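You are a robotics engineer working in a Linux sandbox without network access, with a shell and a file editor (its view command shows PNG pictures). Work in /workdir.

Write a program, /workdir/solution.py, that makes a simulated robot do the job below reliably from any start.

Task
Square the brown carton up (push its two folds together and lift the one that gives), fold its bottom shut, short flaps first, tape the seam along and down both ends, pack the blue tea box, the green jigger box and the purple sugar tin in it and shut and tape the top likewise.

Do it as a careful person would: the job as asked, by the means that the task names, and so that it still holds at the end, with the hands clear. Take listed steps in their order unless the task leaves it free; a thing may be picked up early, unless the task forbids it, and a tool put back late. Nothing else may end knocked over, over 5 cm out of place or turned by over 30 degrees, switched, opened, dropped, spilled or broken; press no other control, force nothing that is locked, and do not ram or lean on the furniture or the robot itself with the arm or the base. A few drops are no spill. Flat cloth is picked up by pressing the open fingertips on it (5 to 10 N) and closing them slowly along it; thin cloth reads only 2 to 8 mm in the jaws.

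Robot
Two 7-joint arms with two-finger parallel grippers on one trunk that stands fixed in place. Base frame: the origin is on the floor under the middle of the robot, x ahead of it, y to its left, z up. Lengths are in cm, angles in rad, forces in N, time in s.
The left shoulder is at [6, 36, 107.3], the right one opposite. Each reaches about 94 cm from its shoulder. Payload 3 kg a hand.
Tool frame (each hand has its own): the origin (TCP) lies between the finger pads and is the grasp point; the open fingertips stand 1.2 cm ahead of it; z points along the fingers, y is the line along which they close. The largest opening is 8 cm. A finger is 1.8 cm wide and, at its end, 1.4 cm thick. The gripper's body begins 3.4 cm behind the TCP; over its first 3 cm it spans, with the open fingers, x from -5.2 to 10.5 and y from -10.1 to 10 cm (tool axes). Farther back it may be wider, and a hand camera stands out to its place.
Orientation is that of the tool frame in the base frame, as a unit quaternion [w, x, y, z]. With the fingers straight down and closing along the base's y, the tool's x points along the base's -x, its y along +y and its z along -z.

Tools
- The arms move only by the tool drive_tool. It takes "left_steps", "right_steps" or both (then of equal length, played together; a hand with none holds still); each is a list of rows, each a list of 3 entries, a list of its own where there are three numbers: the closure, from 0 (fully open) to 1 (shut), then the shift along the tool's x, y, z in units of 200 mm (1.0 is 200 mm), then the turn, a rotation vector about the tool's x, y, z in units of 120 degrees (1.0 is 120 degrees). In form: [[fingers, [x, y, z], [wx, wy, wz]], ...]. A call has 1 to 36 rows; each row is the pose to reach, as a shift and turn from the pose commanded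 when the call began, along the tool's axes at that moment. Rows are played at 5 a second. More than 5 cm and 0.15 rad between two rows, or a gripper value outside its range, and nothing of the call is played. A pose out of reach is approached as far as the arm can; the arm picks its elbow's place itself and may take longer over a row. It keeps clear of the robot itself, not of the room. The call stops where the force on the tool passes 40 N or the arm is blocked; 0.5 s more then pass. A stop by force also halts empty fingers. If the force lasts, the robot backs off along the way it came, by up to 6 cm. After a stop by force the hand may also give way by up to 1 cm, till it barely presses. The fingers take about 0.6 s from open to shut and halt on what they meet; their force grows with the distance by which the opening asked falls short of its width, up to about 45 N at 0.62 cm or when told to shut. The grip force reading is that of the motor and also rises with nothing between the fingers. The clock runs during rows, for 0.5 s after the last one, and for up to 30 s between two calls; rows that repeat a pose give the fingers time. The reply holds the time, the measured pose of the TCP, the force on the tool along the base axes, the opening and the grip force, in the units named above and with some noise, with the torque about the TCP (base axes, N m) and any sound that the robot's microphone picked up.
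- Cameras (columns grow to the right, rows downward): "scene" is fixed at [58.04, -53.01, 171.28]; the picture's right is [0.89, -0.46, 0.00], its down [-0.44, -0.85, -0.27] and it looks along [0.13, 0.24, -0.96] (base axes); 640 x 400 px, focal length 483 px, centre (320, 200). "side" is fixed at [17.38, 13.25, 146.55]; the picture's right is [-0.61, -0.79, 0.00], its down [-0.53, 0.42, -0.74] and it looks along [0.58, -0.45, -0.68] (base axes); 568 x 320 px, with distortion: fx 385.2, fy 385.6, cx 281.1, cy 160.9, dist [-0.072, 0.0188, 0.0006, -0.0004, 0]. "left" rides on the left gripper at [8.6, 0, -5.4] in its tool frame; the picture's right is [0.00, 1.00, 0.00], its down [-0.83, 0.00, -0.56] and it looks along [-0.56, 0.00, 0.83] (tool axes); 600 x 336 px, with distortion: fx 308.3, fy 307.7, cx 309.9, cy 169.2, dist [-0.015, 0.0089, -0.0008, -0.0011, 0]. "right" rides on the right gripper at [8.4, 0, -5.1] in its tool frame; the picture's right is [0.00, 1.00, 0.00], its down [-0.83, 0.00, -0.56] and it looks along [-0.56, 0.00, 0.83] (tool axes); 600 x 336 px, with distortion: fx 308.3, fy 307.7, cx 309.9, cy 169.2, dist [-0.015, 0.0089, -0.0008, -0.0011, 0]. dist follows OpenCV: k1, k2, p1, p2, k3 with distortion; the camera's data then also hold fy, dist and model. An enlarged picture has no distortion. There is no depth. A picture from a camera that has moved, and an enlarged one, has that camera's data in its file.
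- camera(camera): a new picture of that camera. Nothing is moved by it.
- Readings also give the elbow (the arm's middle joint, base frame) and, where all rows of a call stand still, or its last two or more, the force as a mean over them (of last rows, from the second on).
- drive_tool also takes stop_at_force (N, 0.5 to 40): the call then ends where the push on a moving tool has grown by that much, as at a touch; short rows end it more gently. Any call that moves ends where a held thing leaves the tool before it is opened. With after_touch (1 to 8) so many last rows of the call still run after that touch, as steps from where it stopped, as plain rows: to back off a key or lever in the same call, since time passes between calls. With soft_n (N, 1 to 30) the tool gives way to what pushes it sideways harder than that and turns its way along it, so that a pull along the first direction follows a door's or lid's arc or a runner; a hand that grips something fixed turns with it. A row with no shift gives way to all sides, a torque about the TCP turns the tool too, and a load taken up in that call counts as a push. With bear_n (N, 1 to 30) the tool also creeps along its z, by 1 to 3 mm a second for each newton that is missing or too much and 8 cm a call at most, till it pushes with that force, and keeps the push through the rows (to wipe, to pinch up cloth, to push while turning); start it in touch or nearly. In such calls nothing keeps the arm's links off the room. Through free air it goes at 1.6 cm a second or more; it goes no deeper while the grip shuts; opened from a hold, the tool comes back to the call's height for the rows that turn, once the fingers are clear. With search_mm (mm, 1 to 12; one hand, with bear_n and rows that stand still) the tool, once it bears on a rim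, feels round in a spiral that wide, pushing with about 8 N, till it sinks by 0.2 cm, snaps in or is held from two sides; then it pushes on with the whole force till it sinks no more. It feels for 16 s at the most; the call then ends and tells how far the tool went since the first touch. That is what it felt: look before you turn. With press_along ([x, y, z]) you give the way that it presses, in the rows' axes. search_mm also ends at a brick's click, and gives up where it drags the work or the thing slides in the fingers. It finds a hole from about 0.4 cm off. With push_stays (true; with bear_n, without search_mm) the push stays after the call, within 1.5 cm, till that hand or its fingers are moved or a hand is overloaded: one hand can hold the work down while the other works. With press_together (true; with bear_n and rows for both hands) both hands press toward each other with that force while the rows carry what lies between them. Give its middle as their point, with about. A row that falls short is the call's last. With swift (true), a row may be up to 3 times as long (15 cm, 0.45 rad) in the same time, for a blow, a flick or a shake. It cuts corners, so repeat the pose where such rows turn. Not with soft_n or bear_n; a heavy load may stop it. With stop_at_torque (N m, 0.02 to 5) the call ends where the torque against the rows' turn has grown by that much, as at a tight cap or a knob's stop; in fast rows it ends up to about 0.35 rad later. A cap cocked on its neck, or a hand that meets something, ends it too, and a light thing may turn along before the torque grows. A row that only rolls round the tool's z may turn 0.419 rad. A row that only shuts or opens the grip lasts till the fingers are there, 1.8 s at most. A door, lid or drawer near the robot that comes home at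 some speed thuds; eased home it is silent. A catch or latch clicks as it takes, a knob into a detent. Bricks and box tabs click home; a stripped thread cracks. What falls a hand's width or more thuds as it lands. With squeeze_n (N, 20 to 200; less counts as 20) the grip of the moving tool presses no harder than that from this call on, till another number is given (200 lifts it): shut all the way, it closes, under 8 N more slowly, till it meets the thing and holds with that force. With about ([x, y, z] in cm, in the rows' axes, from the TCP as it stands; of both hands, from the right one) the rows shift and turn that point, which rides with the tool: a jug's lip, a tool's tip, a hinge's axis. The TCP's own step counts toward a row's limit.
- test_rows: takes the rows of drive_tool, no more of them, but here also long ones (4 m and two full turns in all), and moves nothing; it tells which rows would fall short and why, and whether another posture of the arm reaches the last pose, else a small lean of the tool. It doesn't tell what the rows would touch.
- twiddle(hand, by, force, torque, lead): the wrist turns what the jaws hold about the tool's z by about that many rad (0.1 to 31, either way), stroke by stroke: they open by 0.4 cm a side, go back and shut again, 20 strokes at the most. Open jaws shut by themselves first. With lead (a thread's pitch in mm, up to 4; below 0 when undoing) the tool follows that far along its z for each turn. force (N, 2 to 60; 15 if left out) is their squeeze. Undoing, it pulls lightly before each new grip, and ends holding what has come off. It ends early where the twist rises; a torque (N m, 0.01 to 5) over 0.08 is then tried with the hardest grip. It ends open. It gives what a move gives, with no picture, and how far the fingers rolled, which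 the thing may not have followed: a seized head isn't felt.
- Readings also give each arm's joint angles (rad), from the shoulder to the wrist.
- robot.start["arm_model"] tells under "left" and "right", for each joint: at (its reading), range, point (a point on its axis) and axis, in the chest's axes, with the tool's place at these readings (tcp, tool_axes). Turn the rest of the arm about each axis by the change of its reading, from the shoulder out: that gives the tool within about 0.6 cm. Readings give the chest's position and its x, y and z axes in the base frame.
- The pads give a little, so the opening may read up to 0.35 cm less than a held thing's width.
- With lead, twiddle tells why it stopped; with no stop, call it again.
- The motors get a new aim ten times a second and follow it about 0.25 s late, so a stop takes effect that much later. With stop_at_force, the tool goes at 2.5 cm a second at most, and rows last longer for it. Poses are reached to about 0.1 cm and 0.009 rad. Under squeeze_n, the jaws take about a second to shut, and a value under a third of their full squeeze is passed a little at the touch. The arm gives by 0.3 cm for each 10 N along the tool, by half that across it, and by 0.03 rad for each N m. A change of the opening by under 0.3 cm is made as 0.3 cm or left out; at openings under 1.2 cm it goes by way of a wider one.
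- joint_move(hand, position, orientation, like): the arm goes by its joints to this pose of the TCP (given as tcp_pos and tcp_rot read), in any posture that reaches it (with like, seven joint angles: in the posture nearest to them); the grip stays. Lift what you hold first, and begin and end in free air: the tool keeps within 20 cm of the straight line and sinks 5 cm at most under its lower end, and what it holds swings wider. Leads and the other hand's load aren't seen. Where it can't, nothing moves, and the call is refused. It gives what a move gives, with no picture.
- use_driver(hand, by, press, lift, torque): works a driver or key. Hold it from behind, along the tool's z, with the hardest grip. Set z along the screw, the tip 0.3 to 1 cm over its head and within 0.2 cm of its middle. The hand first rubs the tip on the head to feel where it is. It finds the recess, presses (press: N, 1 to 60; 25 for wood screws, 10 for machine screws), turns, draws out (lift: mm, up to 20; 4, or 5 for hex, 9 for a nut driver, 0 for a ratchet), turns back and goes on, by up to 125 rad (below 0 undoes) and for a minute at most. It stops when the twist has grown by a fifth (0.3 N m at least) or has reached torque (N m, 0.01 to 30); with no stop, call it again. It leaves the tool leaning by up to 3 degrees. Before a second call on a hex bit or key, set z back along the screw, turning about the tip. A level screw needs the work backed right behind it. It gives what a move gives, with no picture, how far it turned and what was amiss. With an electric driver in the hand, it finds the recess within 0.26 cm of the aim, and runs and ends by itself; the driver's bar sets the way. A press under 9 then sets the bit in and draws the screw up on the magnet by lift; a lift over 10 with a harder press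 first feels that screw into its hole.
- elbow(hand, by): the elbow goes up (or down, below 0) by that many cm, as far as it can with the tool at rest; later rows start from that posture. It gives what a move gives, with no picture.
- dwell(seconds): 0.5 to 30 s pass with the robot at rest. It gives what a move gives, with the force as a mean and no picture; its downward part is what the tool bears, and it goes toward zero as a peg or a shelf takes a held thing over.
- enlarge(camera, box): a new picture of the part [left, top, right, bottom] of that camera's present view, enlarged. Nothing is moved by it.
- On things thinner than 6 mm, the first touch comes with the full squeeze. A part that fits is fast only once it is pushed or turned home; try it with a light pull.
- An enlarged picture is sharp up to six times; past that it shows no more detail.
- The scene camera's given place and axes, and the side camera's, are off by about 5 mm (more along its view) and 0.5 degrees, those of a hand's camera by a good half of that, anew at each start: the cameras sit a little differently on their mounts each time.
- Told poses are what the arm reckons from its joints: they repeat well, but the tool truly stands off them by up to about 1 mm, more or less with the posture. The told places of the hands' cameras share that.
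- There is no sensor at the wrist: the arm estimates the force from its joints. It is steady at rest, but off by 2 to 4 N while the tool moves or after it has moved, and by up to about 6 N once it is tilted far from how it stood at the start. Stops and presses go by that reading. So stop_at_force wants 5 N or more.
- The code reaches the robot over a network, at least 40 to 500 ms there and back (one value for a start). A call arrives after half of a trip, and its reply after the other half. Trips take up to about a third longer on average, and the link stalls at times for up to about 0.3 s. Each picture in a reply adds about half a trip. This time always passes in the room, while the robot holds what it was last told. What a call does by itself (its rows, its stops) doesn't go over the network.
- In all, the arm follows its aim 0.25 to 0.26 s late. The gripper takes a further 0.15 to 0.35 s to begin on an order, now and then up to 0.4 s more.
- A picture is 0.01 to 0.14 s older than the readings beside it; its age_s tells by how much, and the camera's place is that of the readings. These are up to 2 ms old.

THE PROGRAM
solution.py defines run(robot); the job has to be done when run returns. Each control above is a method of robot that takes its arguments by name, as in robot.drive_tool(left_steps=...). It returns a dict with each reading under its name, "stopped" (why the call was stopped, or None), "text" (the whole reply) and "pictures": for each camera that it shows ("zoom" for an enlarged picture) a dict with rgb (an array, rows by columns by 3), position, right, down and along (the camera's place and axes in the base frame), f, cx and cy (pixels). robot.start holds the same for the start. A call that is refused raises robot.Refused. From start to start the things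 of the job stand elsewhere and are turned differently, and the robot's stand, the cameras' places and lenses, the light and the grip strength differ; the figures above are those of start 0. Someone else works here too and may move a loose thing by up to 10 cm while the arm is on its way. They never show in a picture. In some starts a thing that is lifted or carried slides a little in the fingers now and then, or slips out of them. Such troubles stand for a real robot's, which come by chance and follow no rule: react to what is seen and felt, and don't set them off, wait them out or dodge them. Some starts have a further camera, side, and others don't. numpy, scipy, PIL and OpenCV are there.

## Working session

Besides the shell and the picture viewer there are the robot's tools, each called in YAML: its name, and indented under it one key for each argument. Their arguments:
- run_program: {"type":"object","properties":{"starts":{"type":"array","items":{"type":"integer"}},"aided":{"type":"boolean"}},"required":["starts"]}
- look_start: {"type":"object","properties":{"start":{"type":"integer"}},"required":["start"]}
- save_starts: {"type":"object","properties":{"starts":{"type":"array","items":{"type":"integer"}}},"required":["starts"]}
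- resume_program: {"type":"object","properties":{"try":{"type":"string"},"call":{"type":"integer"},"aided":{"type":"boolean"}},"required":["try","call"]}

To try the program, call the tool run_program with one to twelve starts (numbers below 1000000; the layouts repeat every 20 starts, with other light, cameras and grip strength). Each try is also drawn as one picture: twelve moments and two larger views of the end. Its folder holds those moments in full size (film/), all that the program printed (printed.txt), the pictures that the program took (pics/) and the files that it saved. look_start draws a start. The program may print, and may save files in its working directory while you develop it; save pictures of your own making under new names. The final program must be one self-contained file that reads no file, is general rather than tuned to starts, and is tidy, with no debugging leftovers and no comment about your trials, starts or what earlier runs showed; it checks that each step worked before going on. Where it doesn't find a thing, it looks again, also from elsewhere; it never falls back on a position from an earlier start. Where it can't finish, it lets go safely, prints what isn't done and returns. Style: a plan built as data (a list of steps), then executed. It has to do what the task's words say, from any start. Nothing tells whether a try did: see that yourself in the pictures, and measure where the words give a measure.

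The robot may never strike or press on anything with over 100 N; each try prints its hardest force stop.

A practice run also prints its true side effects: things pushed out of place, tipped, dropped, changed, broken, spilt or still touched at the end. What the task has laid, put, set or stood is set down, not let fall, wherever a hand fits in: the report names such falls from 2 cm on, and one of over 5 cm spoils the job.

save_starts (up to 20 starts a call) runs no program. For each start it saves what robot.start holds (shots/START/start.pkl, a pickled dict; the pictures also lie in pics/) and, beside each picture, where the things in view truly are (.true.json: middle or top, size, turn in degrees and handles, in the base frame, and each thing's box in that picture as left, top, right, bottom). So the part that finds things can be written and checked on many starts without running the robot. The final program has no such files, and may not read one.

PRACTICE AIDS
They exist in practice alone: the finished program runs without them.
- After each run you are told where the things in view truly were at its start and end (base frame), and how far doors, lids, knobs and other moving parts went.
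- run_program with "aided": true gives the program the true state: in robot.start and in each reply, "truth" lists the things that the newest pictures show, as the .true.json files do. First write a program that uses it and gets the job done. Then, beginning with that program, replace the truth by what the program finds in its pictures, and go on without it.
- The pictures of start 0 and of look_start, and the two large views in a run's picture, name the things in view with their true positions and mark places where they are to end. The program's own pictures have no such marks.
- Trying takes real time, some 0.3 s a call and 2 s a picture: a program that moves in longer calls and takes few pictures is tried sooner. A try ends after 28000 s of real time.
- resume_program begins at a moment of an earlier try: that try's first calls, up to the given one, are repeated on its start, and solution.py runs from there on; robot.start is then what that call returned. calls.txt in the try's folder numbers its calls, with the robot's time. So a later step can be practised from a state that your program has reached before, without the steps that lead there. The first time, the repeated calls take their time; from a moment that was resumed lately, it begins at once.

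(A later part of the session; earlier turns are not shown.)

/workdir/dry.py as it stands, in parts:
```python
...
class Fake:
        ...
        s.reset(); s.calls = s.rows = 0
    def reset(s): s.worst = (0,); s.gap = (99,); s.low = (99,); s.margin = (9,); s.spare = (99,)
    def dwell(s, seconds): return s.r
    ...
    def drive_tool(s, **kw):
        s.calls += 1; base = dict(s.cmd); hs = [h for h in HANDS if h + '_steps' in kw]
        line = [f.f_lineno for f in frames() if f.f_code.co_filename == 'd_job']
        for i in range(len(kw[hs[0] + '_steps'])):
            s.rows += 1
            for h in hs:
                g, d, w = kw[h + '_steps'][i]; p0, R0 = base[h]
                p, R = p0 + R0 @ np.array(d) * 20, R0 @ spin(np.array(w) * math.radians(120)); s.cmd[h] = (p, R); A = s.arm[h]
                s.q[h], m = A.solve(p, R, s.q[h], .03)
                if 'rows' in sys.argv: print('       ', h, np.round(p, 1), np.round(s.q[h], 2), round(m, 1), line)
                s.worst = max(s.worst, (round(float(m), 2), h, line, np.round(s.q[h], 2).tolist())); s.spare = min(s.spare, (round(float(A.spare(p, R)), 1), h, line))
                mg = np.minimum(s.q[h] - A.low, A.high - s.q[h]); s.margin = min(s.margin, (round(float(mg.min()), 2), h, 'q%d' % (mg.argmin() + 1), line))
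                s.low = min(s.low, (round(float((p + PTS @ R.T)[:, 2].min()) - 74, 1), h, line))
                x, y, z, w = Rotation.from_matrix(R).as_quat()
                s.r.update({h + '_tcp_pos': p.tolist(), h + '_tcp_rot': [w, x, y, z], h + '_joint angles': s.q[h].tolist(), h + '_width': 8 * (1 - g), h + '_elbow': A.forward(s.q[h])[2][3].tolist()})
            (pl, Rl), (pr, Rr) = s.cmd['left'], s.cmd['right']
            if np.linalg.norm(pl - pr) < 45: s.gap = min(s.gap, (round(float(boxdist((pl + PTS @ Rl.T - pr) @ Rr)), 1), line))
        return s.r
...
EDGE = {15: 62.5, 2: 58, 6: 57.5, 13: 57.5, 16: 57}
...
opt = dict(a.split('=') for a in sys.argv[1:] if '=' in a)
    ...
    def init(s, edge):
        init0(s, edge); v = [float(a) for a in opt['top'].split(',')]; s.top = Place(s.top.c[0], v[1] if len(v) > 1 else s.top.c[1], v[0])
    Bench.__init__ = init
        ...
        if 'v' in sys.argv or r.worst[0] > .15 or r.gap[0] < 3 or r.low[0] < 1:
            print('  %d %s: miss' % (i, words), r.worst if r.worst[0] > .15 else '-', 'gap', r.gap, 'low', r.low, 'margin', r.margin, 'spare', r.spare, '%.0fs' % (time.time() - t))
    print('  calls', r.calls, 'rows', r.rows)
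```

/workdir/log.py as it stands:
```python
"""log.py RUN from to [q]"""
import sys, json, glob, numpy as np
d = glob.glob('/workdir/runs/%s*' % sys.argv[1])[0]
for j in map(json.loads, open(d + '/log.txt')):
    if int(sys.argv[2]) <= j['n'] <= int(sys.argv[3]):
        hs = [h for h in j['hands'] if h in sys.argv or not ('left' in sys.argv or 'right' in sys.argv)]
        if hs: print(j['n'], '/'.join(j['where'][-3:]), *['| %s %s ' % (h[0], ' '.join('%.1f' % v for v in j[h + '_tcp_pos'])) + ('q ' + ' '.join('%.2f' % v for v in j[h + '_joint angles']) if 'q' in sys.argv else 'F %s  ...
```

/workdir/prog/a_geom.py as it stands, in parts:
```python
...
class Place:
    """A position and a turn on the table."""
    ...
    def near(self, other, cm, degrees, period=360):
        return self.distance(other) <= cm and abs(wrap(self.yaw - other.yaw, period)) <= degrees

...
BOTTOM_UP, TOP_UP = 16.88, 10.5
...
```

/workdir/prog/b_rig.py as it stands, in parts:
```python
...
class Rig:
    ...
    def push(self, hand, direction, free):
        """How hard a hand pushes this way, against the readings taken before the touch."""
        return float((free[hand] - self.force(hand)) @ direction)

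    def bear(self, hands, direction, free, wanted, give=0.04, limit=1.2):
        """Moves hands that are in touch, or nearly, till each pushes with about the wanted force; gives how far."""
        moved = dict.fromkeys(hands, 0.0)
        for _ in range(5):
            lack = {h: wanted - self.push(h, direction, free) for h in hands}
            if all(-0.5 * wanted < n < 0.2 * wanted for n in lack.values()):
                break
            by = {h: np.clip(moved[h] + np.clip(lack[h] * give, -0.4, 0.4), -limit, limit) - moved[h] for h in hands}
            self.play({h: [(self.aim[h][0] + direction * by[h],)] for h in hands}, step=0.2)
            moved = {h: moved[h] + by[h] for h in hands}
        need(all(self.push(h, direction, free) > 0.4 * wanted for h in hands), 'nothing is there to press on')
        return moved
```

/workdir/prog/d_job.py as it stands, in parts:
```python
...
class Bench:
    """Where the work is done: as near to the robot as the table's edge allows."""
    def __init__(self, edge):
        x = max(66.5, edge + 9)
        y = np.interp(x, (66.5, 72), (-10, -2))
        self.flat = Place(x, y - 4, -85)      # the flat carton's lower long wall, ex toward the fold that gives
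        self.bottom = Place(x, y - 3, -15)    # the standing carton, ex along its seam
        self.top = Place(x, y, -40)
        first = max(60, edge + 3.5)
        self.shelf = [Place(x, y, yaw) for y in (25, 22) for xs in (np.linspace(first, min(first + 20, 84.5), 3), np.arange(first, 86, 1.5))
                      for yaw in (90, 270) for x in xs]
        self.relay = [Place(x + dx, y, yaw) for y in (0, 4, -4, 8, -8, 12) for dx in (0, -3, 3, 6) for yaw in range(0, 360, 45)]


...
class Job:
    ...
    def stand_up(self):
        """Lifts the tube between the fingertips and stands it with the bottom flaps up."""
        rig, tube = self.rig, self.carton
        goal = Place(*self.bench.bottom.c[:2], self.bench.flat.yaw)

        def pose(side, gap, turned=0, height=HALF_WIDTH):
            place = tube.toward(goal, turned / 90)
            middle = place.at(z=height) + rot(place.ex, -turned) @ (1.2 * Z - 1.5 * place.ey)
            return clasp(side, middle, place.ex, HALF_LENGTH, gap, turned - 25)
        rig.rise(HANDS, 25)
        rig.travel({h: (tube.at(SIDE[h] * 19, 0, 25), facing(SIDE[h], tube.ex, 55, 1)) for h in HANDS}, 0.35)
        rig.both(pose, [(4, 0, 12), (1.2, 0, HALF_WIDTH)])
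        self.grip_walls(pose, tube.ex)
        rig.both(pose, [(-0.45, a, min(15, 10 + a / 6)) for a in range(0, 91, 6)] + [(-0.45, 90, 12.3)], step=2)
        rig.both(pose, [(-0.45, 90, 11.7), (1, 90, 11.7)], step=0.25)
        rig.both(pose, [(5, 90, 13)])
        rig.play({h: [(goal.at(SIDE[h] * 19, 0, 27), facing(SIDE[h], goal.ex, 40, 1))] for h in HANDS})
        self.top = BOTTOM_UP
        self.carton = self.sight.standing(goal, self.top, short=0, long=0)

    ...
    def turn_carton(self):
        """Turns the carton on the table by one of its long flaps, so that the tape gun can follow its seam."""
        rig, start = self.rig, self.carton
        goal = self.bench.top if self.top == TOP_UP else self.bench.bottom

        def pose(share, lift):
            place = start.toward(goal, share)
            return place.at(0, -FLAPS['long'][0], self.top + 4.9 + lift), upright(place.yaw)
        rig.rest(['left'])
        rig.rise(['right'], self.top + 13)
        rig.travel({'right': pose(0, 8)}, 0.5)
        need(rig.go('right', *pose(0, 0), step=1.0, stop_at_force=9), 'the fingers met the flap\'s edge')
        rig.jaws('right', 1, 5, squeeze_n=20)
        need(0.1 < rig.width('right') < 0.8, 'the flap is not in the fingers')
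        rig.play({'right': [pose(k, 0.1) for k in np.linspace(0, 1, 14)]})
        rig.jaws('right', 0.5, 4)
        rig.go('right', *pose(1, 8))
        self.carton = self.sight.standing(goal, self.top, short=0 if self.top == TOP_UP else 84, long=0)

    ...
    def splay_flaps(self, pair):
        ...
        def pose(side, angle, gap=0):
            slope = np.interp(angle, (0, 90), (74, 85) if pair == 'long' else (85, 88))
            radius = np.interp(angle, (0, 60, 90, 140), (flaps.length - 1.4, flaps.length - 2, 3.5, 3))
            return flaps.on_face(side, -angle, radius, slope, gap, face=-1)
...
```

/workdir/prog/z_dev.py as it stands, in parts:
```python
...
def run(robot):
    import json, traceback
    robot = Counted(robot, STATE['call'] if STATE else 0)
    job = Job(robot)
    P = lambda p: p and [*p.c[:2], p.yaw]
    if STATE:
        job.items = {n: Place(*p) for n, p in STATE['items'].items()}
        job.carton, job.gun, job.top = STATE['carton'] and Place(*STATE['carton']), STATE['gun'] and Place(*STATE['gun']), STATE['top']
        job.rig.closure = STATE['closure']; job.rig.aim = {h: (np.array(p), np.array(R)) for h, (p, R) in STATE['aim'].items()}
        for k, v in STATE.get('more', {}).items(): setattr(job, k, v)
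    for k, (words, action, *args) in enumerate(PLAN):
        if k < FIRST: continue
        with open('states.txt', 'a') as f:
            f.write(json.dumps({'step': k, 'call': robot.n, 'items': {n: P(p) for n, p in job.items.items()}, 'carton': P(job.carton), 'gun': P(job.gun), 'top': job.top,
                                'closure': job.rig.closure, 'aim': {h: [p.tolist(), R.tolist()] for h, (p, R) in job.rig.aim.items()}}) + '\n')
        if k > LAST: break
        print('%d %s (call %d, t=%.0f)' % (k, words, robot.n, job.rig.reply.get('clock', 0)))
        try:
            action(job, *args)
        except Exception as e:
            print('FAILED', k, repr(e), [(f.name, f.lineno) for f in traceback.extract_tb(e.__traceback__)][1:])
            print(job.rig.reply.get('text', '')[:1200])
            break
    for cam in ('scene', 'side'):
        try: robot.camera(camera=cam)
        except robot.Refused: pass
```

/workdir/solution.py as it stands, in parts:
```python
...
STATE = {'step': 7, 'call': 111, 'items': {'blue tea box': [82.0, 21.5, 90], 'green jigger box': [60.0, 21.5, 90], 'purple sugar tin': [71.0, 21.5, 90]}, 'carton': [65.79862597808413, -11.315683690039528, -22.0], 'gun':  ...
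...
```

```bash
cd /workdir; grep -rh "take_gun(\|G *=" src/e1[6-9].py src/e2*.py | head -5; python3 - <<'EOF'
s=open('prog/d_job.py').read()
def rep(a,b,n=1):
    global s
    assert s.count(a)==n,(a,s.count(a))
    s=s.replace(a,b)
rep('''        self.bottom = Place(x, y - 3, -15)    # the standing carton, ex along its seam
        self.top = Place(x, y, -40)
''','''        self.taping = Place(x, y - 2, -20)    # the standing carton, ex along its seam
        self.packing = Place(x, y, -40) if x > 67.5 else self.taping
''')
rep("goal = self.bench.top if self.top == TOP_UP else self.bench.bottom\n","goal = self.bench.packing if self.top == TOP_UP else self.bench.taping\n        if start.near(goal, 1.5, 4):\n            return\n")
s=s.replace('self.bench.bottom','self.bench.taping')
open('prog/d_job.py','w').write(s)
d=open('dry.py').read(); d=d.replace("s.top = Place(s.top.c[0], v[1] if len(v) > 1 else s.top.c[1], v[0])","s.packing = Place(s.packing.c[0], v[1] if len(v) > 1 else s.packing.c[1], v[0])"); open('dry.py','w').write(d)
EOF
for e in 52 58.4; do python3 dry.py 7 v edge=$e | sed 's/low.*margin/margin/; s/take.*back...../ /' | cut -c1-170 | grep -v "^ *->" ; done
```

```text
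    G = vec(75,-60.1,76.9)
    take_gun(b, vec(75,-65.1,76.9), 10); b.show(hands=['right'])
START 7
  0 find the carton and the things: miss - gap (20.7, [135]) margin (0.47, 'right', 'q4', [135]) spare (26.9, 'left', [135]) 0s
       (60.00, 25.00, 90.0 deg)
       (70.00, 25.00, 90.0 deg)
       (80.00, 25.00, 90.0 deg)
  1 set the things aside: miss - gap (99,) margin (0.5, 'left', 'q4', [228]) spare (2.0, 'left', [184, 233]) 0s
  2 square the carton up: miss - gap (7.8, [321]) margin (0.48, 'right', 'q4', [256, 272, 298]) spare (7.6, 'left', [312]) 0s
  3 stand the carton bottom up: miss - gap (19.4, [350]) margin (0.24, 'right', 'q7', [353]) spare (9.6, 'right', [355]) 0s
  4 fold the bottom's short flaps: miss - gap (5.6, [370]) margin (0.74, 'left', 'q7', [370]) spare (15.3, 'right', [368]) 0s
  5 turn the bottom's seam ahead: miss - gap (26.5, [386]) margin (0.5, 'left', 'q4', [386]) spare (15.1, 'right', [388]) 0s
  6 fold the bottom's long flaps: miss - gap (2.5, [439]) margin (0.53, 'left', 'q4', [401, 436]) spare (5.2, 'left', [401, 436]) 0s
  7 take the tape gun: miss - gap (21.8, [526]) margin (0.67, 'right', 'q2', [536]) spare (4.7, 'right', [536]) 0s
  8 tape the bottom: miss - gap (1.4, [583]) margin (0.21, 'right', 'q4', [562, 590]) spare (6.4, 'left', [593]) 0s
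  9 put the tape gun back: miss - gap (23.3, [544]) margin (0.47, 'right', 'q4', [548]) spare (3.8, 'right', [548]) 0s
  10 turn the carton over: miss - gap (17.5, [457]) margin (0.48, 'left', 'q2', [458]) spare (2.9, 'left', [455]) 0s
  11 turn the carton for packing: miss - gap (99,) margin (9,) spare (99,) 0s
  12 bend the top's long flaps out: miss - gap (0.3, [401, 472]) margin (0.77, 'right', 'q4', [401, 472]) spare (6.7, 'left', [401, 472]) 0s
  13 bend the top's short flaps out: miss - gap (3.0, [401, 472]) margin (0.79, 'right', 'q4', [401, 472]) spare (5.4, 'right', [473]) 0s
        TROUBLE 14 pack the blue tea box the left arm does not reach there
  calls 163 rows 1425
START 7
  0 find the carton and the things: miss - gap (20.7, [135]) margin (0.47, 'right', 'q4', [135]) spare (26.9, 'left', [135]) 0s
       (61.90, 25.00, 90.0 deg)
       (71.90, 25.00, 90.0 deg)
       (81.90, 25.00, 90.0 deg)
  1 set the things aside: miss - gap (99,) margin (0.5, 'left', 'q4', [228]) spare (2.0, 'left', [184, 233]) 0s
  2 square the carton up: miss - gap (7.8, [321]) margin (0.48, 'right', 'q4', [256, 272, 298]) spare (7.6, 'left', [312]) 0s
  3 stand the carton bottom up: miss - gap (19.5, [350]) margin (0.22, 'right', 'q7', [353]) spare (9.0, 'right', [355]) 0s
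  4 fold the bottom's short flaps: miss - gap (5.6, [370]) margin (0.74, 'left', 'q7', [370]) spare (14.6, 'right', [368]) 0s
  5 turn the bottom's seam ahead: miss - gap (26.5, [386]) margin (0.5, 'left', 'q4', [386]) spare (14.3, 'right', [388]) 0s
  6 fold the bottom's long flaps: miss - gap (2.5, [439]) margin (0.53, 'left', 'q4', [401, 436]) spare (5.0, 'left', [401, 436]) 0s
  7 take the tape gun: miss - gap (21.8, [526]) margin (0.67, 'right', 'q2', [536]) spare (4.7, 'right', [536]) 0s
  8 tape the bottom: miss - gap (1.4, [583]) margin (0.25, 'right', 'q4', [562, 590]) spare (5.8, 'left', [593]) 0s
  9 put the tape gun back: miss - gap (23.5, [544]) margin (0.47, 'right', 'q4', [548]) spare (3.8, 'right', [548]) 0s
  10 turn the carton over: miss - gap (17.5, [457]) margin (0.46, 'left', 'q2', [458]) spare (2.2, 'left', [455]) 0s
  11 turn the carton for packing: miss - gap (99,) margin (9,) spare (99,) 0s
  12 bend the top's long flaps out: miss - gap (0.3, [401, 472]) margin (0.8, 'right', 'q4', [401, 472]) spare (6.2, 'left', [401, 472]) 0s
  13 bend the top's short flaps out: miss - gap (3.0, [401, 472]) margin (0.77, 'right', 'q2', [473]) spare (4.2, 'right', [473]) 0s
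        TROUBLE 14 pack the blue tea box the left arm does not reach there
  calls 161 rows 1424
```

```bash
cd /workdir; sed -i 's/y = np.interp(x, (66.5, 72), (-10, -2))/y = np.interp(x, (66.5, 72), (-9, -2))/; s/self.taping = Place(x, y - 2, -20) /self.taping = Place(x, min(y, -6), -20)/' prog/d_job.py; for e in 52 58.4; do python3 dry.py 7 v edge=$e | sed 's/low.*margin/margin/; s/take.*back...../ /' | cut -c1-170 | grep -E "^ *(8|1[0-9]|2[0-9]|TROU)" ; done; grep -l "75,-65.1" src/*.py; grep -h "def take_gun" -A3 runs/045*/solution.py | head -3; tail -30 runs/045*/solution.py | grep -i gun
python3 - <<'EOF'
s=open('/workdir/build').read()
s=s.replace("    s += '\\nSTATE","    s += '\\nEDGE, GUN = %s, (%s)' % (opt.get('edge', 52), opt.get('gun', '75, -65.1, 10'))\n    s += '\\nSTATE")
open('/workdir/build','w').write(s)
z=open('/workdir/prog/z_dev.py').read()
z=z.replace("        for k, v in STATE.get","        job.bench = Bench(STATE.get('edge', EDGE))\n        for k, v in STATE.get")
z=z.replace("'top': job.top,","'top': job.top, 'edge': job.bench.edge if job.bench else None,")
open('/workdir/prog/z_dev.py','w').write(z)
d=open('/workdir/prog/d_job.py').read()
d=d.replace("        x = max(66.5, edge + 9)\n","        self.edge, x = edge, max(66.5, edge + 9)\n")
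open('/workdir/prog/d_job.py','w').write(d)
EOF
./build aided from=051:7 last=10
```

```text
  8 tape the bottom: miss - gap (1.4, [583]) margin (0.26, 'right', 'q4', [562, 590]) spare (7.0, 'left', [593]) 0s
  10 turn the carton over: miss - gap (17.5, [457]) margin (0.48, 'right', 'q4', [454]) spare (3.3, 'left', [455]) 0s
  11 turn the carton for packing: miss - gap (99,) margin (9,) spare (99,) 0s
  12 bend the top's long flaps out: miss - gap (0.3, [401, 472]) margin (0.77, 'right', 'q4', [401, 472]) spare (7.5, 'left', [401, 472]) 0s
  13 bend the top's short flaps out: miss - gap (3.0, [401, 472]) margin (0.79, 'right', 'q2', [473]) spare (4.7, 'right', [473]) 0s
        14 pack the blue tea box: miss - gap (19.4, [482]) margin (0.47, 'right', 'q4', [482]) spare (1.0, 'left', [491]) 0s
        15 pack the green jigger box: miss - gap (25.0, [491]) margin (0.66, 'left', 'q2', [498]) spare (2.8, 'left', [498]) 0s
        16 pack the purple sugar tin: miss - gap (22.9, [491]) margin (0.35, 'left', 'q7', [165, 176, 483]) spare (3.6, 'left', [164, 176, 483]) 0s
  17 fold the top's short flaps: miss - gap (2.6, [421]) margin (0.49, 'right', 'q4', [401, 412, 420]) spare (1.4, 'right', [401, 412, 420]) 0s
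  18 fold the top's long flaps: miss - gap (2.5, [439]) margin (0.76, 'right', 'q4', [402, 412, 434]) spare (6.4, 'right', [401, 412, 434]) 0s
  19 take the tape gun again: miss - gap (21.8, [526]) margin (0.68, 'right', 'q2', [536]) spare (4.7, 'right', [536]) 0s
  20 tape the top: miss - gap (1.4, [583]) margin (0.29, 'right', 'q4', [562, 590]) spare (8.1, 'left', [593]) 0s
  21 put the tape gun back again: miss - gap (23.7, [544]) margin (0.47, 'right', 'q4', [548]) spare (3.8, 'right', [548]) 0s
  22 clear the hands: miss - gap (99,) margin (9,) spare (99,) 0s
  8 tape the bottom: miss - gap (1.4, [583]) margin (0.31, 'right', 'q4', [562, 590]) spare (6.3, 'left', [593]) 0s
  10 turn the carton over: miss - gap (17.5, [457]) margin (0.48, 'right', 'q4', [454]) spare (2.5, 'left', [455]) 0s
  11 turn the carton for packing: miss - gap (99,) margin (9,) spare (99,) 0s
  12 bend the top's long flaps out: miss - gap (0.3, [401, 472]) margin (0.8, 'right', 'q4', [401, 472]) spare (6.9, 'left', [401, 472]) 0s
  13 bend the top's short flaps out: miss - gap (3.0, [401, 472]) margin (0.74, 'right', 'q2', [473]) spare (3.5, 'right', [473]) 0s
        14 pack the blue tea box: miss - gap (19.6, [482]) margin (0.47, 'right', 'q4', [482]) spare (1.0, 'left', [491]) 0s
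        15 pack the green jigger box: miss - gap (26.3, [491]) margin (0.66, 'left', 'q2', [498]) spare (2.8, 'left', [498]) 0s
        16 pack the purple sugar tin: miss - gap (99,) margin (0.37, 'left', 'q7', [165, 176, 483]) spare (3.5, 'left', [164, 176, 483]) 0s
  17 fold the top's short flaps: miss - gap (2.6, [421]) margin (0.49, 'right', 'q4', [401, 412, 420]) spare (0.8, 'right', [401, 412, 420]) 0s
  18 fold the top's long flaps: miss - gap (2.5, [439]) margin (0.75, 'right', 'q6', [439]) spare (5.3, 'right', [401, 412, 434]) 0s
  19 take the tape gun again: miss - gap (21.8, [526]) margin (0.68, 'right', 'q2', [536]) spare (4.7, 'right', [536]) 0s
  20 tape the top: miss - gap (1.4, [583]) margin (0.33, 'right', 'q4', [562, 590]) spare (7.4, 'left', [593]) 0s
  21 put the tape gun back again: miss - gap (23.5, [544]) margin (0.47, 'right', 'q4', [548]) spare (3.8, 'right', [548]) 0s
  22 clear the hands: miss - gap (99,) margin (9,) spare (99,) 0s
src/e21.py
src/e26.py
src/e27.py
def take_gun(b, G, yaw):
    u = rot(Z,yaw) @ X; v = np.cross(Z,u)
    p = G + GRASP[0]*u + GRASP[1]*v; R = frame(-Z, x=-u)
resume /workdir/runs/051_start7 call 111
```

resume_program:
  try: "051_start7"
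  call: 111
  aided: true

```text
start 7: the program ran to its end; ended at 440 s after 63 calls; force stops 0; side effects: none; picture: runs/054_start7/film.png
truly, at the start (base frame, cm): brown carton middle [65.2, -26.4, 74.2], turned -83.0 degrees; blue tea box middle [75.6, -5.8, 76.1], turned 95.0 degrees; brown carton inside top [60.8, -27.0, 80.8], turned -83.0 degrees; green jigger box middle [76.8, 15.2, 76.1], turned 19.0 degrees; purple sugar tin middle [66.3, 5.7, 76.0], turned 93.0 degrees; brown carton left bottom flap middle [56.9, -24.5, 74.8], turned to 0.0 degrees (shut 90.0, open 0.0); brown carton front bottom flap middle [56.9, -27.5, 74.2], turned to 0.0 degrees (shut 90.0, open 0.0); brown carton back bottom flap middle [58.6, -40.4, 75.0], turned to 0.0 degrees (shut 90.0, open 0.0); brown carton left wall middle [64.8, -23.4, 74.8], turned to 2.0 degrees (shut 90.0, open 0.0); brown carton right bottom flap middle [59.4, -43.3, 74.4], turned to -0.0 degrees (shut 90.0, open 0.0); brown carton back wall middle [66.9, -39.3, 75.0], turned to 178.0 degrees (shut 90.0, open 0.0); brown carton right wall middle [67.3, -42.3, 74.4], turned to 2.0 degrees (shut 90.0, open 0.0); brown carton left top flap middle [72.8, -22.4, 74.8], turned to 0.0 degrees (shut 90.0, open 0.0); brown carton front top flap middle [73.5, -25.3, 74.2], turned to 0.0 degrees (shut 90.0, open 0.0); brown carton back top flap middle [75.2, -38.2, 75.0], turned to 0.0 degrees (shut 90.0, open 0.0)
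truly, at the end (base frame, cm): brown carton middle [64.1, -15.2, 79.2], turned 160.0 degrees; blue tea box middle [82.0, 21.5, 76.1], turned 90.0 degrees; brown carton inside top [66.4, -8.9, 74.8], turned 160.0 degrees; green jigger box middle [60.0, 21.6, 76.1], turned 90.0 degrees; purple sugar tin middle [71.0, 21.6, 76.0], turned -176.0 degrees; brown carton front top flap middle [64.1, -15.2, 87.6], turned to 0.6 degrees (shut 90.0, open 0.0); brown carton back top flap middle [68.6, -2.7, 87.6], turned to 0.9 degrees (shut 90.0, open 0.0); brown carton back wall middle [68.6, -2.6, 79.2], turned to 90.4 degrees (shut 90.0, open 0.0); brown carton left top flap middle [75.5, -12.2, 87.2], turned to 0.0 degrees (shut 90.0, open 0.0); brown carton right top flap middle [57.3, -5.6, 87.2], turned to -0.0 degrees (shut 90.0, open 0.0); brown carton left wall middle [75.5, -12.2, 79.2], turned to 89.6 degrees (shut 90.0, open 0.0); brown carton right wall middle [57.3, -5.6, 79.2], turned to 89.6 degrees (shut 90.0, open 0.0); brown carton back bottom flap middle [67.5, -5.7, 74.2], turned to 90.3 degrees (shut 90.0, open 0.0); brown carton front bottom flap middle [65.2, -12.1, 74.2], turned to 90.3 degrees (shut 90.0, open 0.0); brown carton left bottom flap middle [72.3, -11.1, 74.6], turned to 90.0 degrees (shut 90.0, open 0.0); brown carton right bottom flap middle [60.4, -6.7, 74.6], turned to 90.0 degrees (shut 90.0, open 0.0)
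truly, parts that move: brown carton left bottom flap turns from 90 (shut) to 0 (open) degrees: 0 at the start, 0 to 90 on the way, 90 at the end; brown carton front bottom flap turns from 90 (shut) to 0 (open) degrees: 0 at the start, 0 to 90.4 on the way, 90.3 at the end; brown carton back bottom flap turns from 90 (shut) to 0 (open) degrees: 0 at the start, 0 to 90.4 on the way, 90.3 at the end; brown carton left wall turns from 90 (shut) to 0 (open) degrees: 2 at the start, 2 to 89.6 on the way, 89.6 at the end; brown carton right bottom flap turns from 90 (shut) to 0 (open) degrees: -0 at the start, -0 to 90 on the way, 90 at the end; brown carton back wall turns from 90 (shut) to 0 (open) degrees: 178 at the start, 90.4 to 178 on the way, 90.4 at the end; brown carton right wall turns from 90 (shut) to 0 (open) degrees: 2 at the start, 2 to 89.6 on the way, 89.6 at the end; brown carton left top flap turns from 90 (shut) to 0 (open) degrees: 0 at the start, 0 to 0 on the way, 0 at the end
7 take the tape gun (call 111, t=277)
8 tape the bottom (call 121, t=301)
9 put the tape gun back (call 156, t=382)
10 turn the carton over (call 162, t=402)
   carton (66.38, -8.93, -20.0 deg) expected (66.50, -9.00, -20.0 deg) tilt 90 bbf=90 btf=1 bw=90 fbf=90 ftf=1 lbf=90 ltf=0 lw=90 rbf=90 rtf=-0 rw=90
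```

```bash
cd /workdir; python3 log.py 054 121 156; ./build aided from=054:11 last=18
```

```text
121 take_gun | r 68.0 -41.9 114.0 F -0 -4 -9 w2.20  
122 tape_seam/hold_down/travel | l 59.1 -8.6 99.9 F -1 2 0 w3.95  
123 tape_seam/hold_down/go | l 59.2 -8.7 96.9 F -1 1 0 w3.95  
124 tape_seam/hold_down/go | l 59.2 -8.7 93.0 F -0 -1 6 w3.93  
125 tape_seam/hold_down/go | l 59.2 -8.7 92.2 F -2 2 8 w3.90  
126 tape_seam/hold_down/bear | l 59.2 -8.7 92.2 F -3 3 13 w3.90  
127 tape_seam/roll | r 79.6 -16.9 105.2 F 0 -2 -8 w2.20  
128 tape_seam/press_roller/roll | r 78.2 -16.2 105.2 F 1 -3 -10 w2.20  
129 tape_seam/press_roller/roll | r 76.7 -15.7 105.3 F 6 -6 -7 w2.20 rip 
130 tape_seam/roll | r 76.0 -15.4 112.2 F 1 -3 -7 w2.20 rip, rip 
131 tape_seam/press_roller/roll | r 74.8 -14.8 112.2 F 1 -3 -10 w2.20  
132 tape_seam/press_roller/roll | r 74.7 -14.9 111.5 F 1 -2 -0 w2.20  
133 tape_seam/press_roller/bear | r 74.7 -14.9 111.5 F 0 -1 -5 w2.20  
134 tape_seam/press_roller/bear | r 74.8 -14.9 111.5 F 1 -4 -6 w2.20  
135 tape_seam/press_roller/bear | r 74.8 -14.9 111.5 F -0 -4 3 w2.20  
136 tape_seam/press_roller/bear | r 74.8 -14.9 111.5 F 2 -3 -5 w2.20  
137 tape_seam/press_roller/bear | r 74.7 -14.9 111.5 F 2 -2 -2 w2.20  
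138 tape_seam/roll | r 72.6 -14.0 111.5 F 4 -5 -1 w2.20 rip 
139 tape_seam/shift/go | l 59.1 -8.6 96.3 F -1 0 -0 w3.95  
140 tape_seam/shift/go | l 66.7 9.7 99.3 F -1 1 1 w3.95  
141 tape_seam/roll | r 53.3 -6.2 109.1 F 3 -4 2 w2.19 rip, rip, rip, rip, rip, rip 
142 tape_seam/roll | r 47.8 -4.0 107.7 F 2 -4 -3 w2.19 rip 
143 tape_seam/hold_down/rise | l 66.8 9.8 99.9 F -0 1 0 w3.95  
144 tape_seam/hold_down/travel | l 66.1 -6.1 99.9 F -1 1 -0 w3.95  
145 tape_seam/hold_down/go | l 66.2 -6.1 96.9 F -1 1 0 w3.95  
146 tape_seam/hold_down/go | l 66.2 -6.1 92.6 F -1 1 0 w3.95  
147 tape_seam/hold_down/go | l 66.2 -6.1 92.3 F -5 2 12 w3.97  
148 tape_seam/hold_down/bear | l 66.2 -6.1 92.3 F -6 3 16 w3.97  
149 tape_seam/roll | r 41.5 -1.5 103.3 F 1 -1 -8 w2.20 rip 
150 tape_seam/press_roller/roll | r 41.7 -1.5 103.0 F -0 -2 -8 w2.20  
151 tape_seam/press_roller/roll | r 43.6 -2.3 102.8 F -7 -0 -8 w2.22 rip 
152 tape_seam/roll | r 43.6 -2.3 98.0 F -7 -1 -8 w2.22 rip 
153 tape_seam/roll | r 38.4 -0.3 102.0 F 2 -4 -9 w2.22 snap 
154 tape_seam/shift/go | l 66.2 -6.1 97.4 F -1 1 -1 w3.95  
155 tape_seam/shift/go | l 73.7 12.4 102.4 F 0 0 -0 w3.95  
156 tape_seam/roll | r 54.2 -6.6 116.2 F -0 -4 -10 w2.20  
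resume /workdir/runs/054_start7 call 172
```

View /workdir/runs/054_start7/film.png

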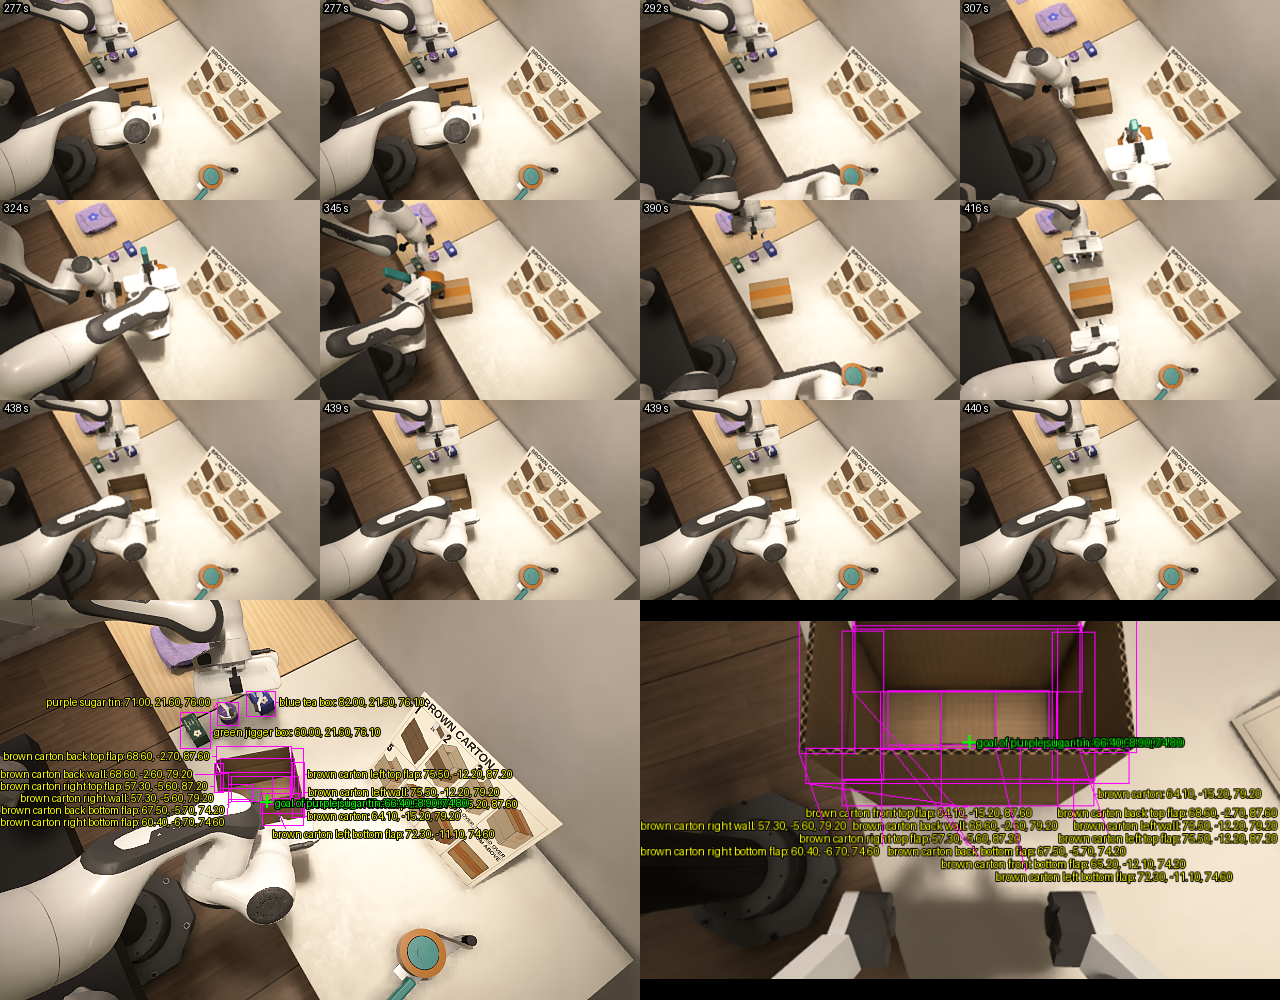

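resume_program:
  try: "054_start7"
  call: 172
  aided: true

```text
start 7: the program ran to its end; ended at 480 s after 13 calls; force stops 0; side effects: none; picture: runs/055_start7/film.png
truly, at the start (base frame, cm): brown carton middle [65.2, -26.4, 74.2], turned -83.0 degrees; blue tea box middle [75.6, -5.8, 76.1], turned 95.0 degrees; brown carton inside top [60.8, -27.0, 80.8], turned -83.0 degrees; green jigger box middle [76.8, 15.2, 76.1], turned 19.0 degrees; purple sugar tin middle [66.3, 5.7, 76.0], turned 93.0 degrees; brown carton left bottom flap middle [56.9, -24.5, 74.8], turned to 0.0 degrees (shut 90.0, open 0.0); brown carton front bottom flap middle [56.9, -27.5, 74.2], turned to 0.0 degrees (shut 90.0, open 0.0); brown carton back bottom flap middle [58.6, -40.4, 75.0], turned to 0.0 degrees (shut 90.0, open 0.0); brown carton left wall middle [64.8, -23.4, 74.8], turned to 2.0 degrees (shut 90.0, open 0.0); brown carton right bottom flap middle [59.4, -43.3, 74.4], turned to -0.0 degrees (shut 90.0, open 0.0); brown carton back wall middle [66.9, -39.3, 75.0], turned to 178.0 degrees (shut 90.0, open 0.0); brown carton right wall middle [67.3, -42.3, 74.4], turned to 2.0 degrees (shut 90.0, open 0.0); brown carton left top flap middle [72.8, -22.4, 74.8], turned to 0.0 degrees (shut 90.0, open 0.0); brown carton front top flap middle [73.5, -25.3, 74.2], turned to 0.0 degrees (shut 90.0, open 0.0); brown carton back top flap middle [75.2, -38.2, 75.0], turned to 0.0 degrees (shut 90.0, open 0.0)
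truly, at the end (base frame, cm): brown carton middle [64.1, -15.3, 79.2], turned 160.0 degrees; blue tea box middle [82.0, 21.5, 76.1], turned 90.0 degrees; green jigger box middle [60.0, 21.6, 76.1], turned 90.0 degrees; purple sugar tin middle [71.0, 21.6, 76.0], turned -176.0 degrees; brown carton right top flap middle [57.3, -5.7, 87.2], turned to -0.0 degrees (shut 90.0, open 0.0); brown carton left top flap middle [75.5, -12.2, 87.2], turned to 0.0 degrees (shut 90.0, open 0.0); brown carton front top flap middle [63.0, -18.4, 84.7], turned to -83.4 degrees (shut 90.0, open 0.0); brown carton back top flap middle [69.7, 0.4, 84.7], turned to -82.6 degrees (shut 90.0, open 0.0); brown carton right wall middle [57.3, -5.7, 79.2], turned to 89.6 degrees (shut 90.0, open 0.0); brown carton left wall middle [75.5, -12.2, 79.2], turned to 89.6 degrees (shut 90.0, open 0.0); brown carton back wall middle [68.6, -2.7, 79.2], turned to 90.4 degrees (shut 90.0, open 0.0); brown carton right bottom flap middle [60.4, -6.8, 74.6], turned to 89.9 degrees (shut 90.0, open 0.0); brown carton left bottom flap middle [72.3, -11.1, 74.6], turned to 89.9 degrees (shut 90.0, open 0.0); brown carton front bottom flap middle [65.3, -12.1, 74.2], turned to 90.2 degrees (shut 90.0, open 0.0); brown carton back bottom flap middle [67.5, -5.8, 74.2], turned to 90.3 degrees (shut 90.0, open 0.0); leaflet middle [106.4, -36.5, 87.3], turned -85.0 degrees
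truly, parts that move: brown carton left bottom flap turns from 90 (shut) to 0 (open) degrees: 0 at the start, 0 to 90 on the way, 89.9 at the end; brown carton front bottom flap turns from 90 (shut) to 0 (open) degrees: 0 at the start, 0 to 90.4 on the way, 90.2 at the end; brown carton back bottom flap turns from 90 (shut) to 0 (open) degrees: 0 at the start, 0 to 90.4 on the way, 90.3 at the end; brown carton left wall turns from 90 (shut) to 0 (open) degrees: 2 at the start, 2 to 89.6 on the way, 89.6 at the end; brown carton right bottom flap turns from 90 (shut) to 0 (open) degrees: -0 at the start, -0 to 90 on the way, 89.9 at the end; brown carton back wall turns from 90 (shut) to 0 (open) degrees: 178 at the start, 90.4 to 178 on the way, 90.4 at the end; brown carton right wall turns from 90 (shut) to 0 (open) degrees: 2 at the start, 2 to 89.6 on the way, 89.6 at the end; brown carton left top flap turns from 90 (shut) to 0 (open) degrees: 0 at the start, 0 to 0 on the way, 0 at the end
11 turn the carton for packing (call 172, t=439)
12 bend the top's long flaps out (call 172, t=439)
   carton (66.38, -9.03, -20.0 deg) expected (66.38, -8.93, -20.0 deg) tilt 90 bbf=90 btf=-83 bw=90 fbf=90 ftf=-83 lbf=90 ltf=0 lw=90 rbf=90 rtf=-0 rw=90
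13 bend the top's short flaps out (call 182, t=472)
FAILED 13 Trouble('an arm fell short of its aim') [('splay_flaps', 851), ('come_down', 780), ('travel', 291), ('play', 262), ('need', 128)]
clock: 479.5
left_tcp_pos: [59.4, -5.43, 95.55]
left_tcp_rot: [0.031, 0.321, 0.947, -0.013]
left_force: [0.4, 0.1, 0.5]
left_torque: [0.16, 0.24, -0.06]
left_width: 2.36
left_gripper_force: 0.0
left_joint angles: [0.628, 0.469, 0.035, 1.737, -0.014, 0.869, 0.016]
left_elbow: [23.3, 23.11, 131.79]
left hand out of reach, approached as far as the arm can: row 20 (row 20: the arm would meet the other arm; short by 0.6 cm and 0.035 rad)
right_tcp_pos: [70.59, -16.36, 95.52]
right_tcp_rot: [-0.026, 0.953, -0.299, -0.044]
right_force: [-0.9, 0.0, -2.7]
right_torque: [0.05, -0.3, 0.0]
right_width: 2.38
right_gripper_force: 0.1
right_joint angles: [-0.621, 1.026, 1.267, 1.566, -0.899, 1.311, -1.777]
right_elbow: [33.59, -46.1, 121.61]
left joints allow a turn about the tool's z of: [4.189, -2.618]
right joints allow a turn about the tool's z of: [4.189, -1.92]
chest position: [0.01, -0.03, 107.3]
chest axes: [[1.0, 0.0, 0.0], [0.0, 1.0, 0.0002], [0.0, -0.0002, 1.0]]
```

```bash
cd /workdir; python3 - <<'EOF'
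s=open('prog/d_job.py').read()
def rep(a,b,n=1):
    global s
    assert s.count(a)==n,(a,s.count(a))
    s=s.replace(a,b)
rep("slope = np.interp(angle, (0, 90), (74, 85) if pair == 'long' else (85, 88))","slope = np.interp(angle, (0, 90), (84, 88) if pair == 'short' and side > 0 else (72, 85))")
open('prog/d_job.py','w').write(s)
s=open('prog/b_rig.py').read()
rep('''            lack = {h: wanted - self.push(h, direction, free) for h in hands}
            if all(-0.5 * wanted < n < 0.2 * wanted for n in lack.values()):
                break
            by = {h: np.clip(moved[h] + np.clip(lack[h] * give, -0.4, 0.4), -limit, limit) - moved[h] for h in hands}
''','''            lack = {h: wanted - self.push(h, direction, free) for h in hands}
            lack = {h: n if n > 0.2 * wanted else min(0, n + max(6, 0.5 * wanted)) for h, n in lack.items()}
            if not any(lack.values()):
                break
            by = {h: np.clip(moved[h] + np.clip(lack[h] * give, -0.4, 0.4), -limit, limit) - moved[h] for h in hands}
''')
open('prog/b_rig.py','w').write(s)
d=open('dry.py').read()
d=d.replace("s.gap = (99,);","s.gap = (99,); s.wr = (99,);")
d=d.replace("            if np.linalg.norm(pl - pr) < 45:","            s.wr = min(s.wr, (round(float(np.linalg.norm(pl - 21 * Rl[:, 2] - pr + 21 * Rr[:, 2])), 1), line))\n            if np.linalg.norm(pl - pr) < 45:")
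d=d.replace("'gap', r.gap,","'gap', r.gap, 'wrists', r.wr,")
open('dry.py','w').write(d)
EOF
python3 dry.py 7 v edge=52 | sed 's/low.*spare/spare/; s/take.*back...../ /' | cut -c1-170 | grep -E "^ *([2-9]|1[0-9]|2[0-9]|TROU)"; ./build aided from=055:13 last=18
```

```text
  2 square the carton up: miss - gap (7.8, [321]) wrists (31.4, [321]) spare (8.2, 'left', [312]) 0s
  3 stand the carton bottom up: miss - gap (19.4, [350]) wrists (49.0, [350]) spare (10.2, 'right', [355]) 0s
  4 fold the bottom's short flaps: miss - gap (5.6, [370]) wrists (44.3, [370]) spare (15.8, 'right', [368]) 0s
  5 turn the bottom's seam ahead: miss - gap (24.6, [388]) wrists (42.0, [388]) spare (15.1, 'right', [388]) 0s
  6 fold the bottom's long flaps: miss - gap (2.5, [439]) wrists (29.1, [439]) spare (6.5, 'left', [401, 436]) 0s
  7 take the tape gun: miss - gap (21.8, [526]) wrists (49.4, [526]) spare (4.7, 'right', [536]) 0s
  8 tape the bottom: miss - gap (1.4, [583]) wrists (28.2, [562, 581]) spare (7.0, 'left', [593]) 0s
  9 put the tape gun back: miss - gap (23.6, [544]) wrists (58.8, [544]) spare (3.8, 'right', [548]) 0s
  10 turn the carton over: miss - gap (17.5, [457]) wrists (55.0, [454]) spare (3.3, 'left', [455]) 0s
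  11 turn the carton for packing: miss - gap (99,) wrists (99,) spare (99,) 0s
  12 bend the top's long flaps out: miss - gap (0.9, [401, 472]) wrists (22.7, [473]) spare (7.5, 'left', [401, 472]) 0s
  13 bend the top's short flaps out: miss - gap (4.3, [401, 472]) wrists (22.6, [401, 472]) spare (4.7, 'right', [473]) 0s
        14 pack the blue tea box: miss - gap (20.4, [482]) wrists (38.3, [482]) spare (1.0, 'left', [491]) 0s
        15 pack the green jigger box: miss - gap (25.0, [491]) wrists (42.9, [491]) spare (2.8, 'left', [498]) 0s
        16 pack the purple sugar tin: miss - gap (22.9, [491]) wrists (44.4, [164, 176, 483]) spare (3.6, 'left', [164, 176, 483]) 0s
  17 fold the top's short flaps: miss - gap (2.6, [421]) wrists (25.2, [421]) spare (1.4, 'right', [401, 412, 420]) 0s
  18 fold the top's long flaps: miss - gap (2.5, [439]) wrists (25.5, [413, 434]) spare (6.4, 'right', [401, 412, 434]) 0s
  19 take the tape gun again: miss - gap (21.8, [526]) wrists (49.4, [526]) spare (4.7, 'right', [536]) 0s
  20 tape the top: miss - gap (1.4, [583]) wrists (28.2, [562, 581]) spare (8.1, 'left', [593]) 0s
  21 put the tape gun back again: miss - gap (23.7, [544]) wrists (58.8, [544]) spare (3.8, 'right', [548]) 0s
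  22 clear the hands: miss - gap (99,) wrists (99,) spare (99,) 0s
resume /workdir/runs/055_start7 call 182
```

resume_program:
  try: "055_start7"
  call: 182
  aided: true

```text
start 7: the program ran to its end; ended at 674 s after 75 calls; force stops 0; side effects: purple sugar tin was let fall 2 cm into its place; picture: runs/056_start7/film.png
truly, at the start (base frame, cm): brown carton middle [65.2, -26.4, 74.2], turned -83.0 degrees; blue tea box middle [75.6, -5.8, 76.1], turned 95.0 degrees; brown carton inside top [60.8, -27.0, 80.8], turned -83.0 degrees; green jigger box middle [76.8, 15.2, 76.1], turned 19.0 degrees; purple sugar tin middle [66.3, 5.7, 76.0], turned 93.0 degrees; brown carton left bottom flap middle [56.9, -24.5, 74.8], turned to 0.0 degrees (shut 90.0, open 0.0); brown carton front bottom flap middle [56.9, -27.5, 74.2], turned to 0.0 degrees (shut 90.0, open 0.0); brown carton back bottom flap middle [58.6, -40.4, 75.0], turned to 0.0 degrees (shut 90.0, open 0.0); brown carton left wall middle [64.8, -23.4, 74.8], turned to 2.0 degrees (shut 90.0, open 0.0); brown carton right bottom flap middle [59.4, -43.3, 74.4], turned to -0.0 degrees (shut 90.0, open 0.0); brown carton back wall middle [66.9, -39.3, 75.0], turned to 178.0 degrees (shut 90.0, open 0.0); brown carton right wall middle [67.3, -42.3, 74.4], turned to 2.0 degrees (shut 90.0, open 0.0); brown carton left top flap middle [72.8, -22.4, 74.8], turned to 0.0 degrees (shut 90.0, open 0.0); brown carton front top flap middle [73.5, -25.3, 74.2], turned to 0.0 degrees (shut 90.0, open 0.0); brown carton back top flap middle [75.2, -38.2, 75.0], turned to 0.0 degrees (shut 90.0, open 0.0)
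truly, at the end (base frame, cm): brown carton middle [64.3, -15.5, 79.2], turned 159.0 degrees; green jigger box middle [67.3, -10.4, 76.6], turned 71.0 degrees; purple sugar tin middle [61.7, -7.3, 76.7], turned 73.0 degrees; brown carton front top flap middle [65.0, -13.8, 87.0], turned to 34.5 degrees (shut 90.0, open 0.0); brown carton back top flap middle [68.3, -4.8, 87.0], turned to 35.1 degrees (shut 90.0, open 0.0); brown carton right top flap middle [60.7, -7.0, 84.2], turned to 85.0 degrees (shut 90.0, open 0.0); brown carton back wall middle [69.0, -3.0, 79.2], turned to 90.4 degrees (shut 90.0, open 0.0); brown carton left top flap middle [72.6, -11.6, 84.2], turned to 84.9 degrees (shut 90.0, open 0.0); brown carton right wall middle [57.6, -5.8, 79.2], turned to 89.6 degrees (shut 90.0, open 0.0); brown carton left wall middle [75.7, -12.7, 79.2], turned to 89.6 degrees (shut 90.0, open 0.0); brown carton back bottom flap middle [67.8, -6.1, 74.2], turned to 90.0 degrees (shut 90.0, open 0.0)
truly, parts that move: brown carton left bottom flap turns from 90 (shut) to 0 (open) degrees: 0 at the start, 0 to 90 on the way, 89.7 at the end; brown carton front bottom flap turns from 90 (shut) to 0 (open) degrees: 0 at the start, 0 to 90.3 on the way, 90 at the end; brown carton back bottom flap turns from 90 (shut) to 0 (open) degrees: 0 at the start, 0 to 90.3 on the way, 90 at the end; brown carton left wall turns from 90 (shut) to 0 (open) degrees: 2 at the start, 2 to 89.6 on the way, 89.6 at the end; brown carton right bottom flap turns from 90 (shut) to 0 (open) degrees: -0 at the start, -0 to 90 on the way, 89.7 at the end; brown carton back wall turns from 90 (shut) to 0 (open) degrees: 178 at the start, 90.4 to 178 on the way, 90.4 at the end; brown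 carton right wall turns from 90 (shut) to 0 (open) degrees: 2 at the start, 2 to 89.6 on the way, 89.6 at the end; brown carton left top flap turns from 90 (shut) to 0 (open) degrees: 0 at the start, -138.9 to 137.9 on the way, 84.9 at the end
13 bend the top's short flaps out (call 182, t=473)
   carton (66.29, -9.17, -21.0 deg) expected (66.38, -9.03, -20.0 deg) tilt 90 bbf=90 btf=-82 bw=90 fbf=90 ftf=-83 lbf=90 ltf=-84 lw=90 rbf=90 rtf=-85 rw=90
14 pack the blue tea box (call 191, t=505)
15 pack the green jigger box (call 206, t=539)
16 pack the purple sugar tin (call 220, t=567)
17 fold the top's short flaps (call 234, t=600)
   carton (66.59, -9.37, -21.0 deg) expected (66.29, -9.17, -21.0 deg) tilt 90 bbf=90 btf=-82 bw=90 fbf=90 ftf=-83 lbf=90 ltf=83 lw=90 rbf=90 rtf=84 rw=90
18 fold the top's long flaps (call 244, t=639)
   carton (66.69, -9.27, -21.0 deg) expected (66.59, -9.37, -21.0 deg) tilt 90 bbf=90 btf=35 bw=90 fbf=90 ftf=34 lbf=90 ltf=85 lw=90 rbf=90 rtf=85 rw=90
```

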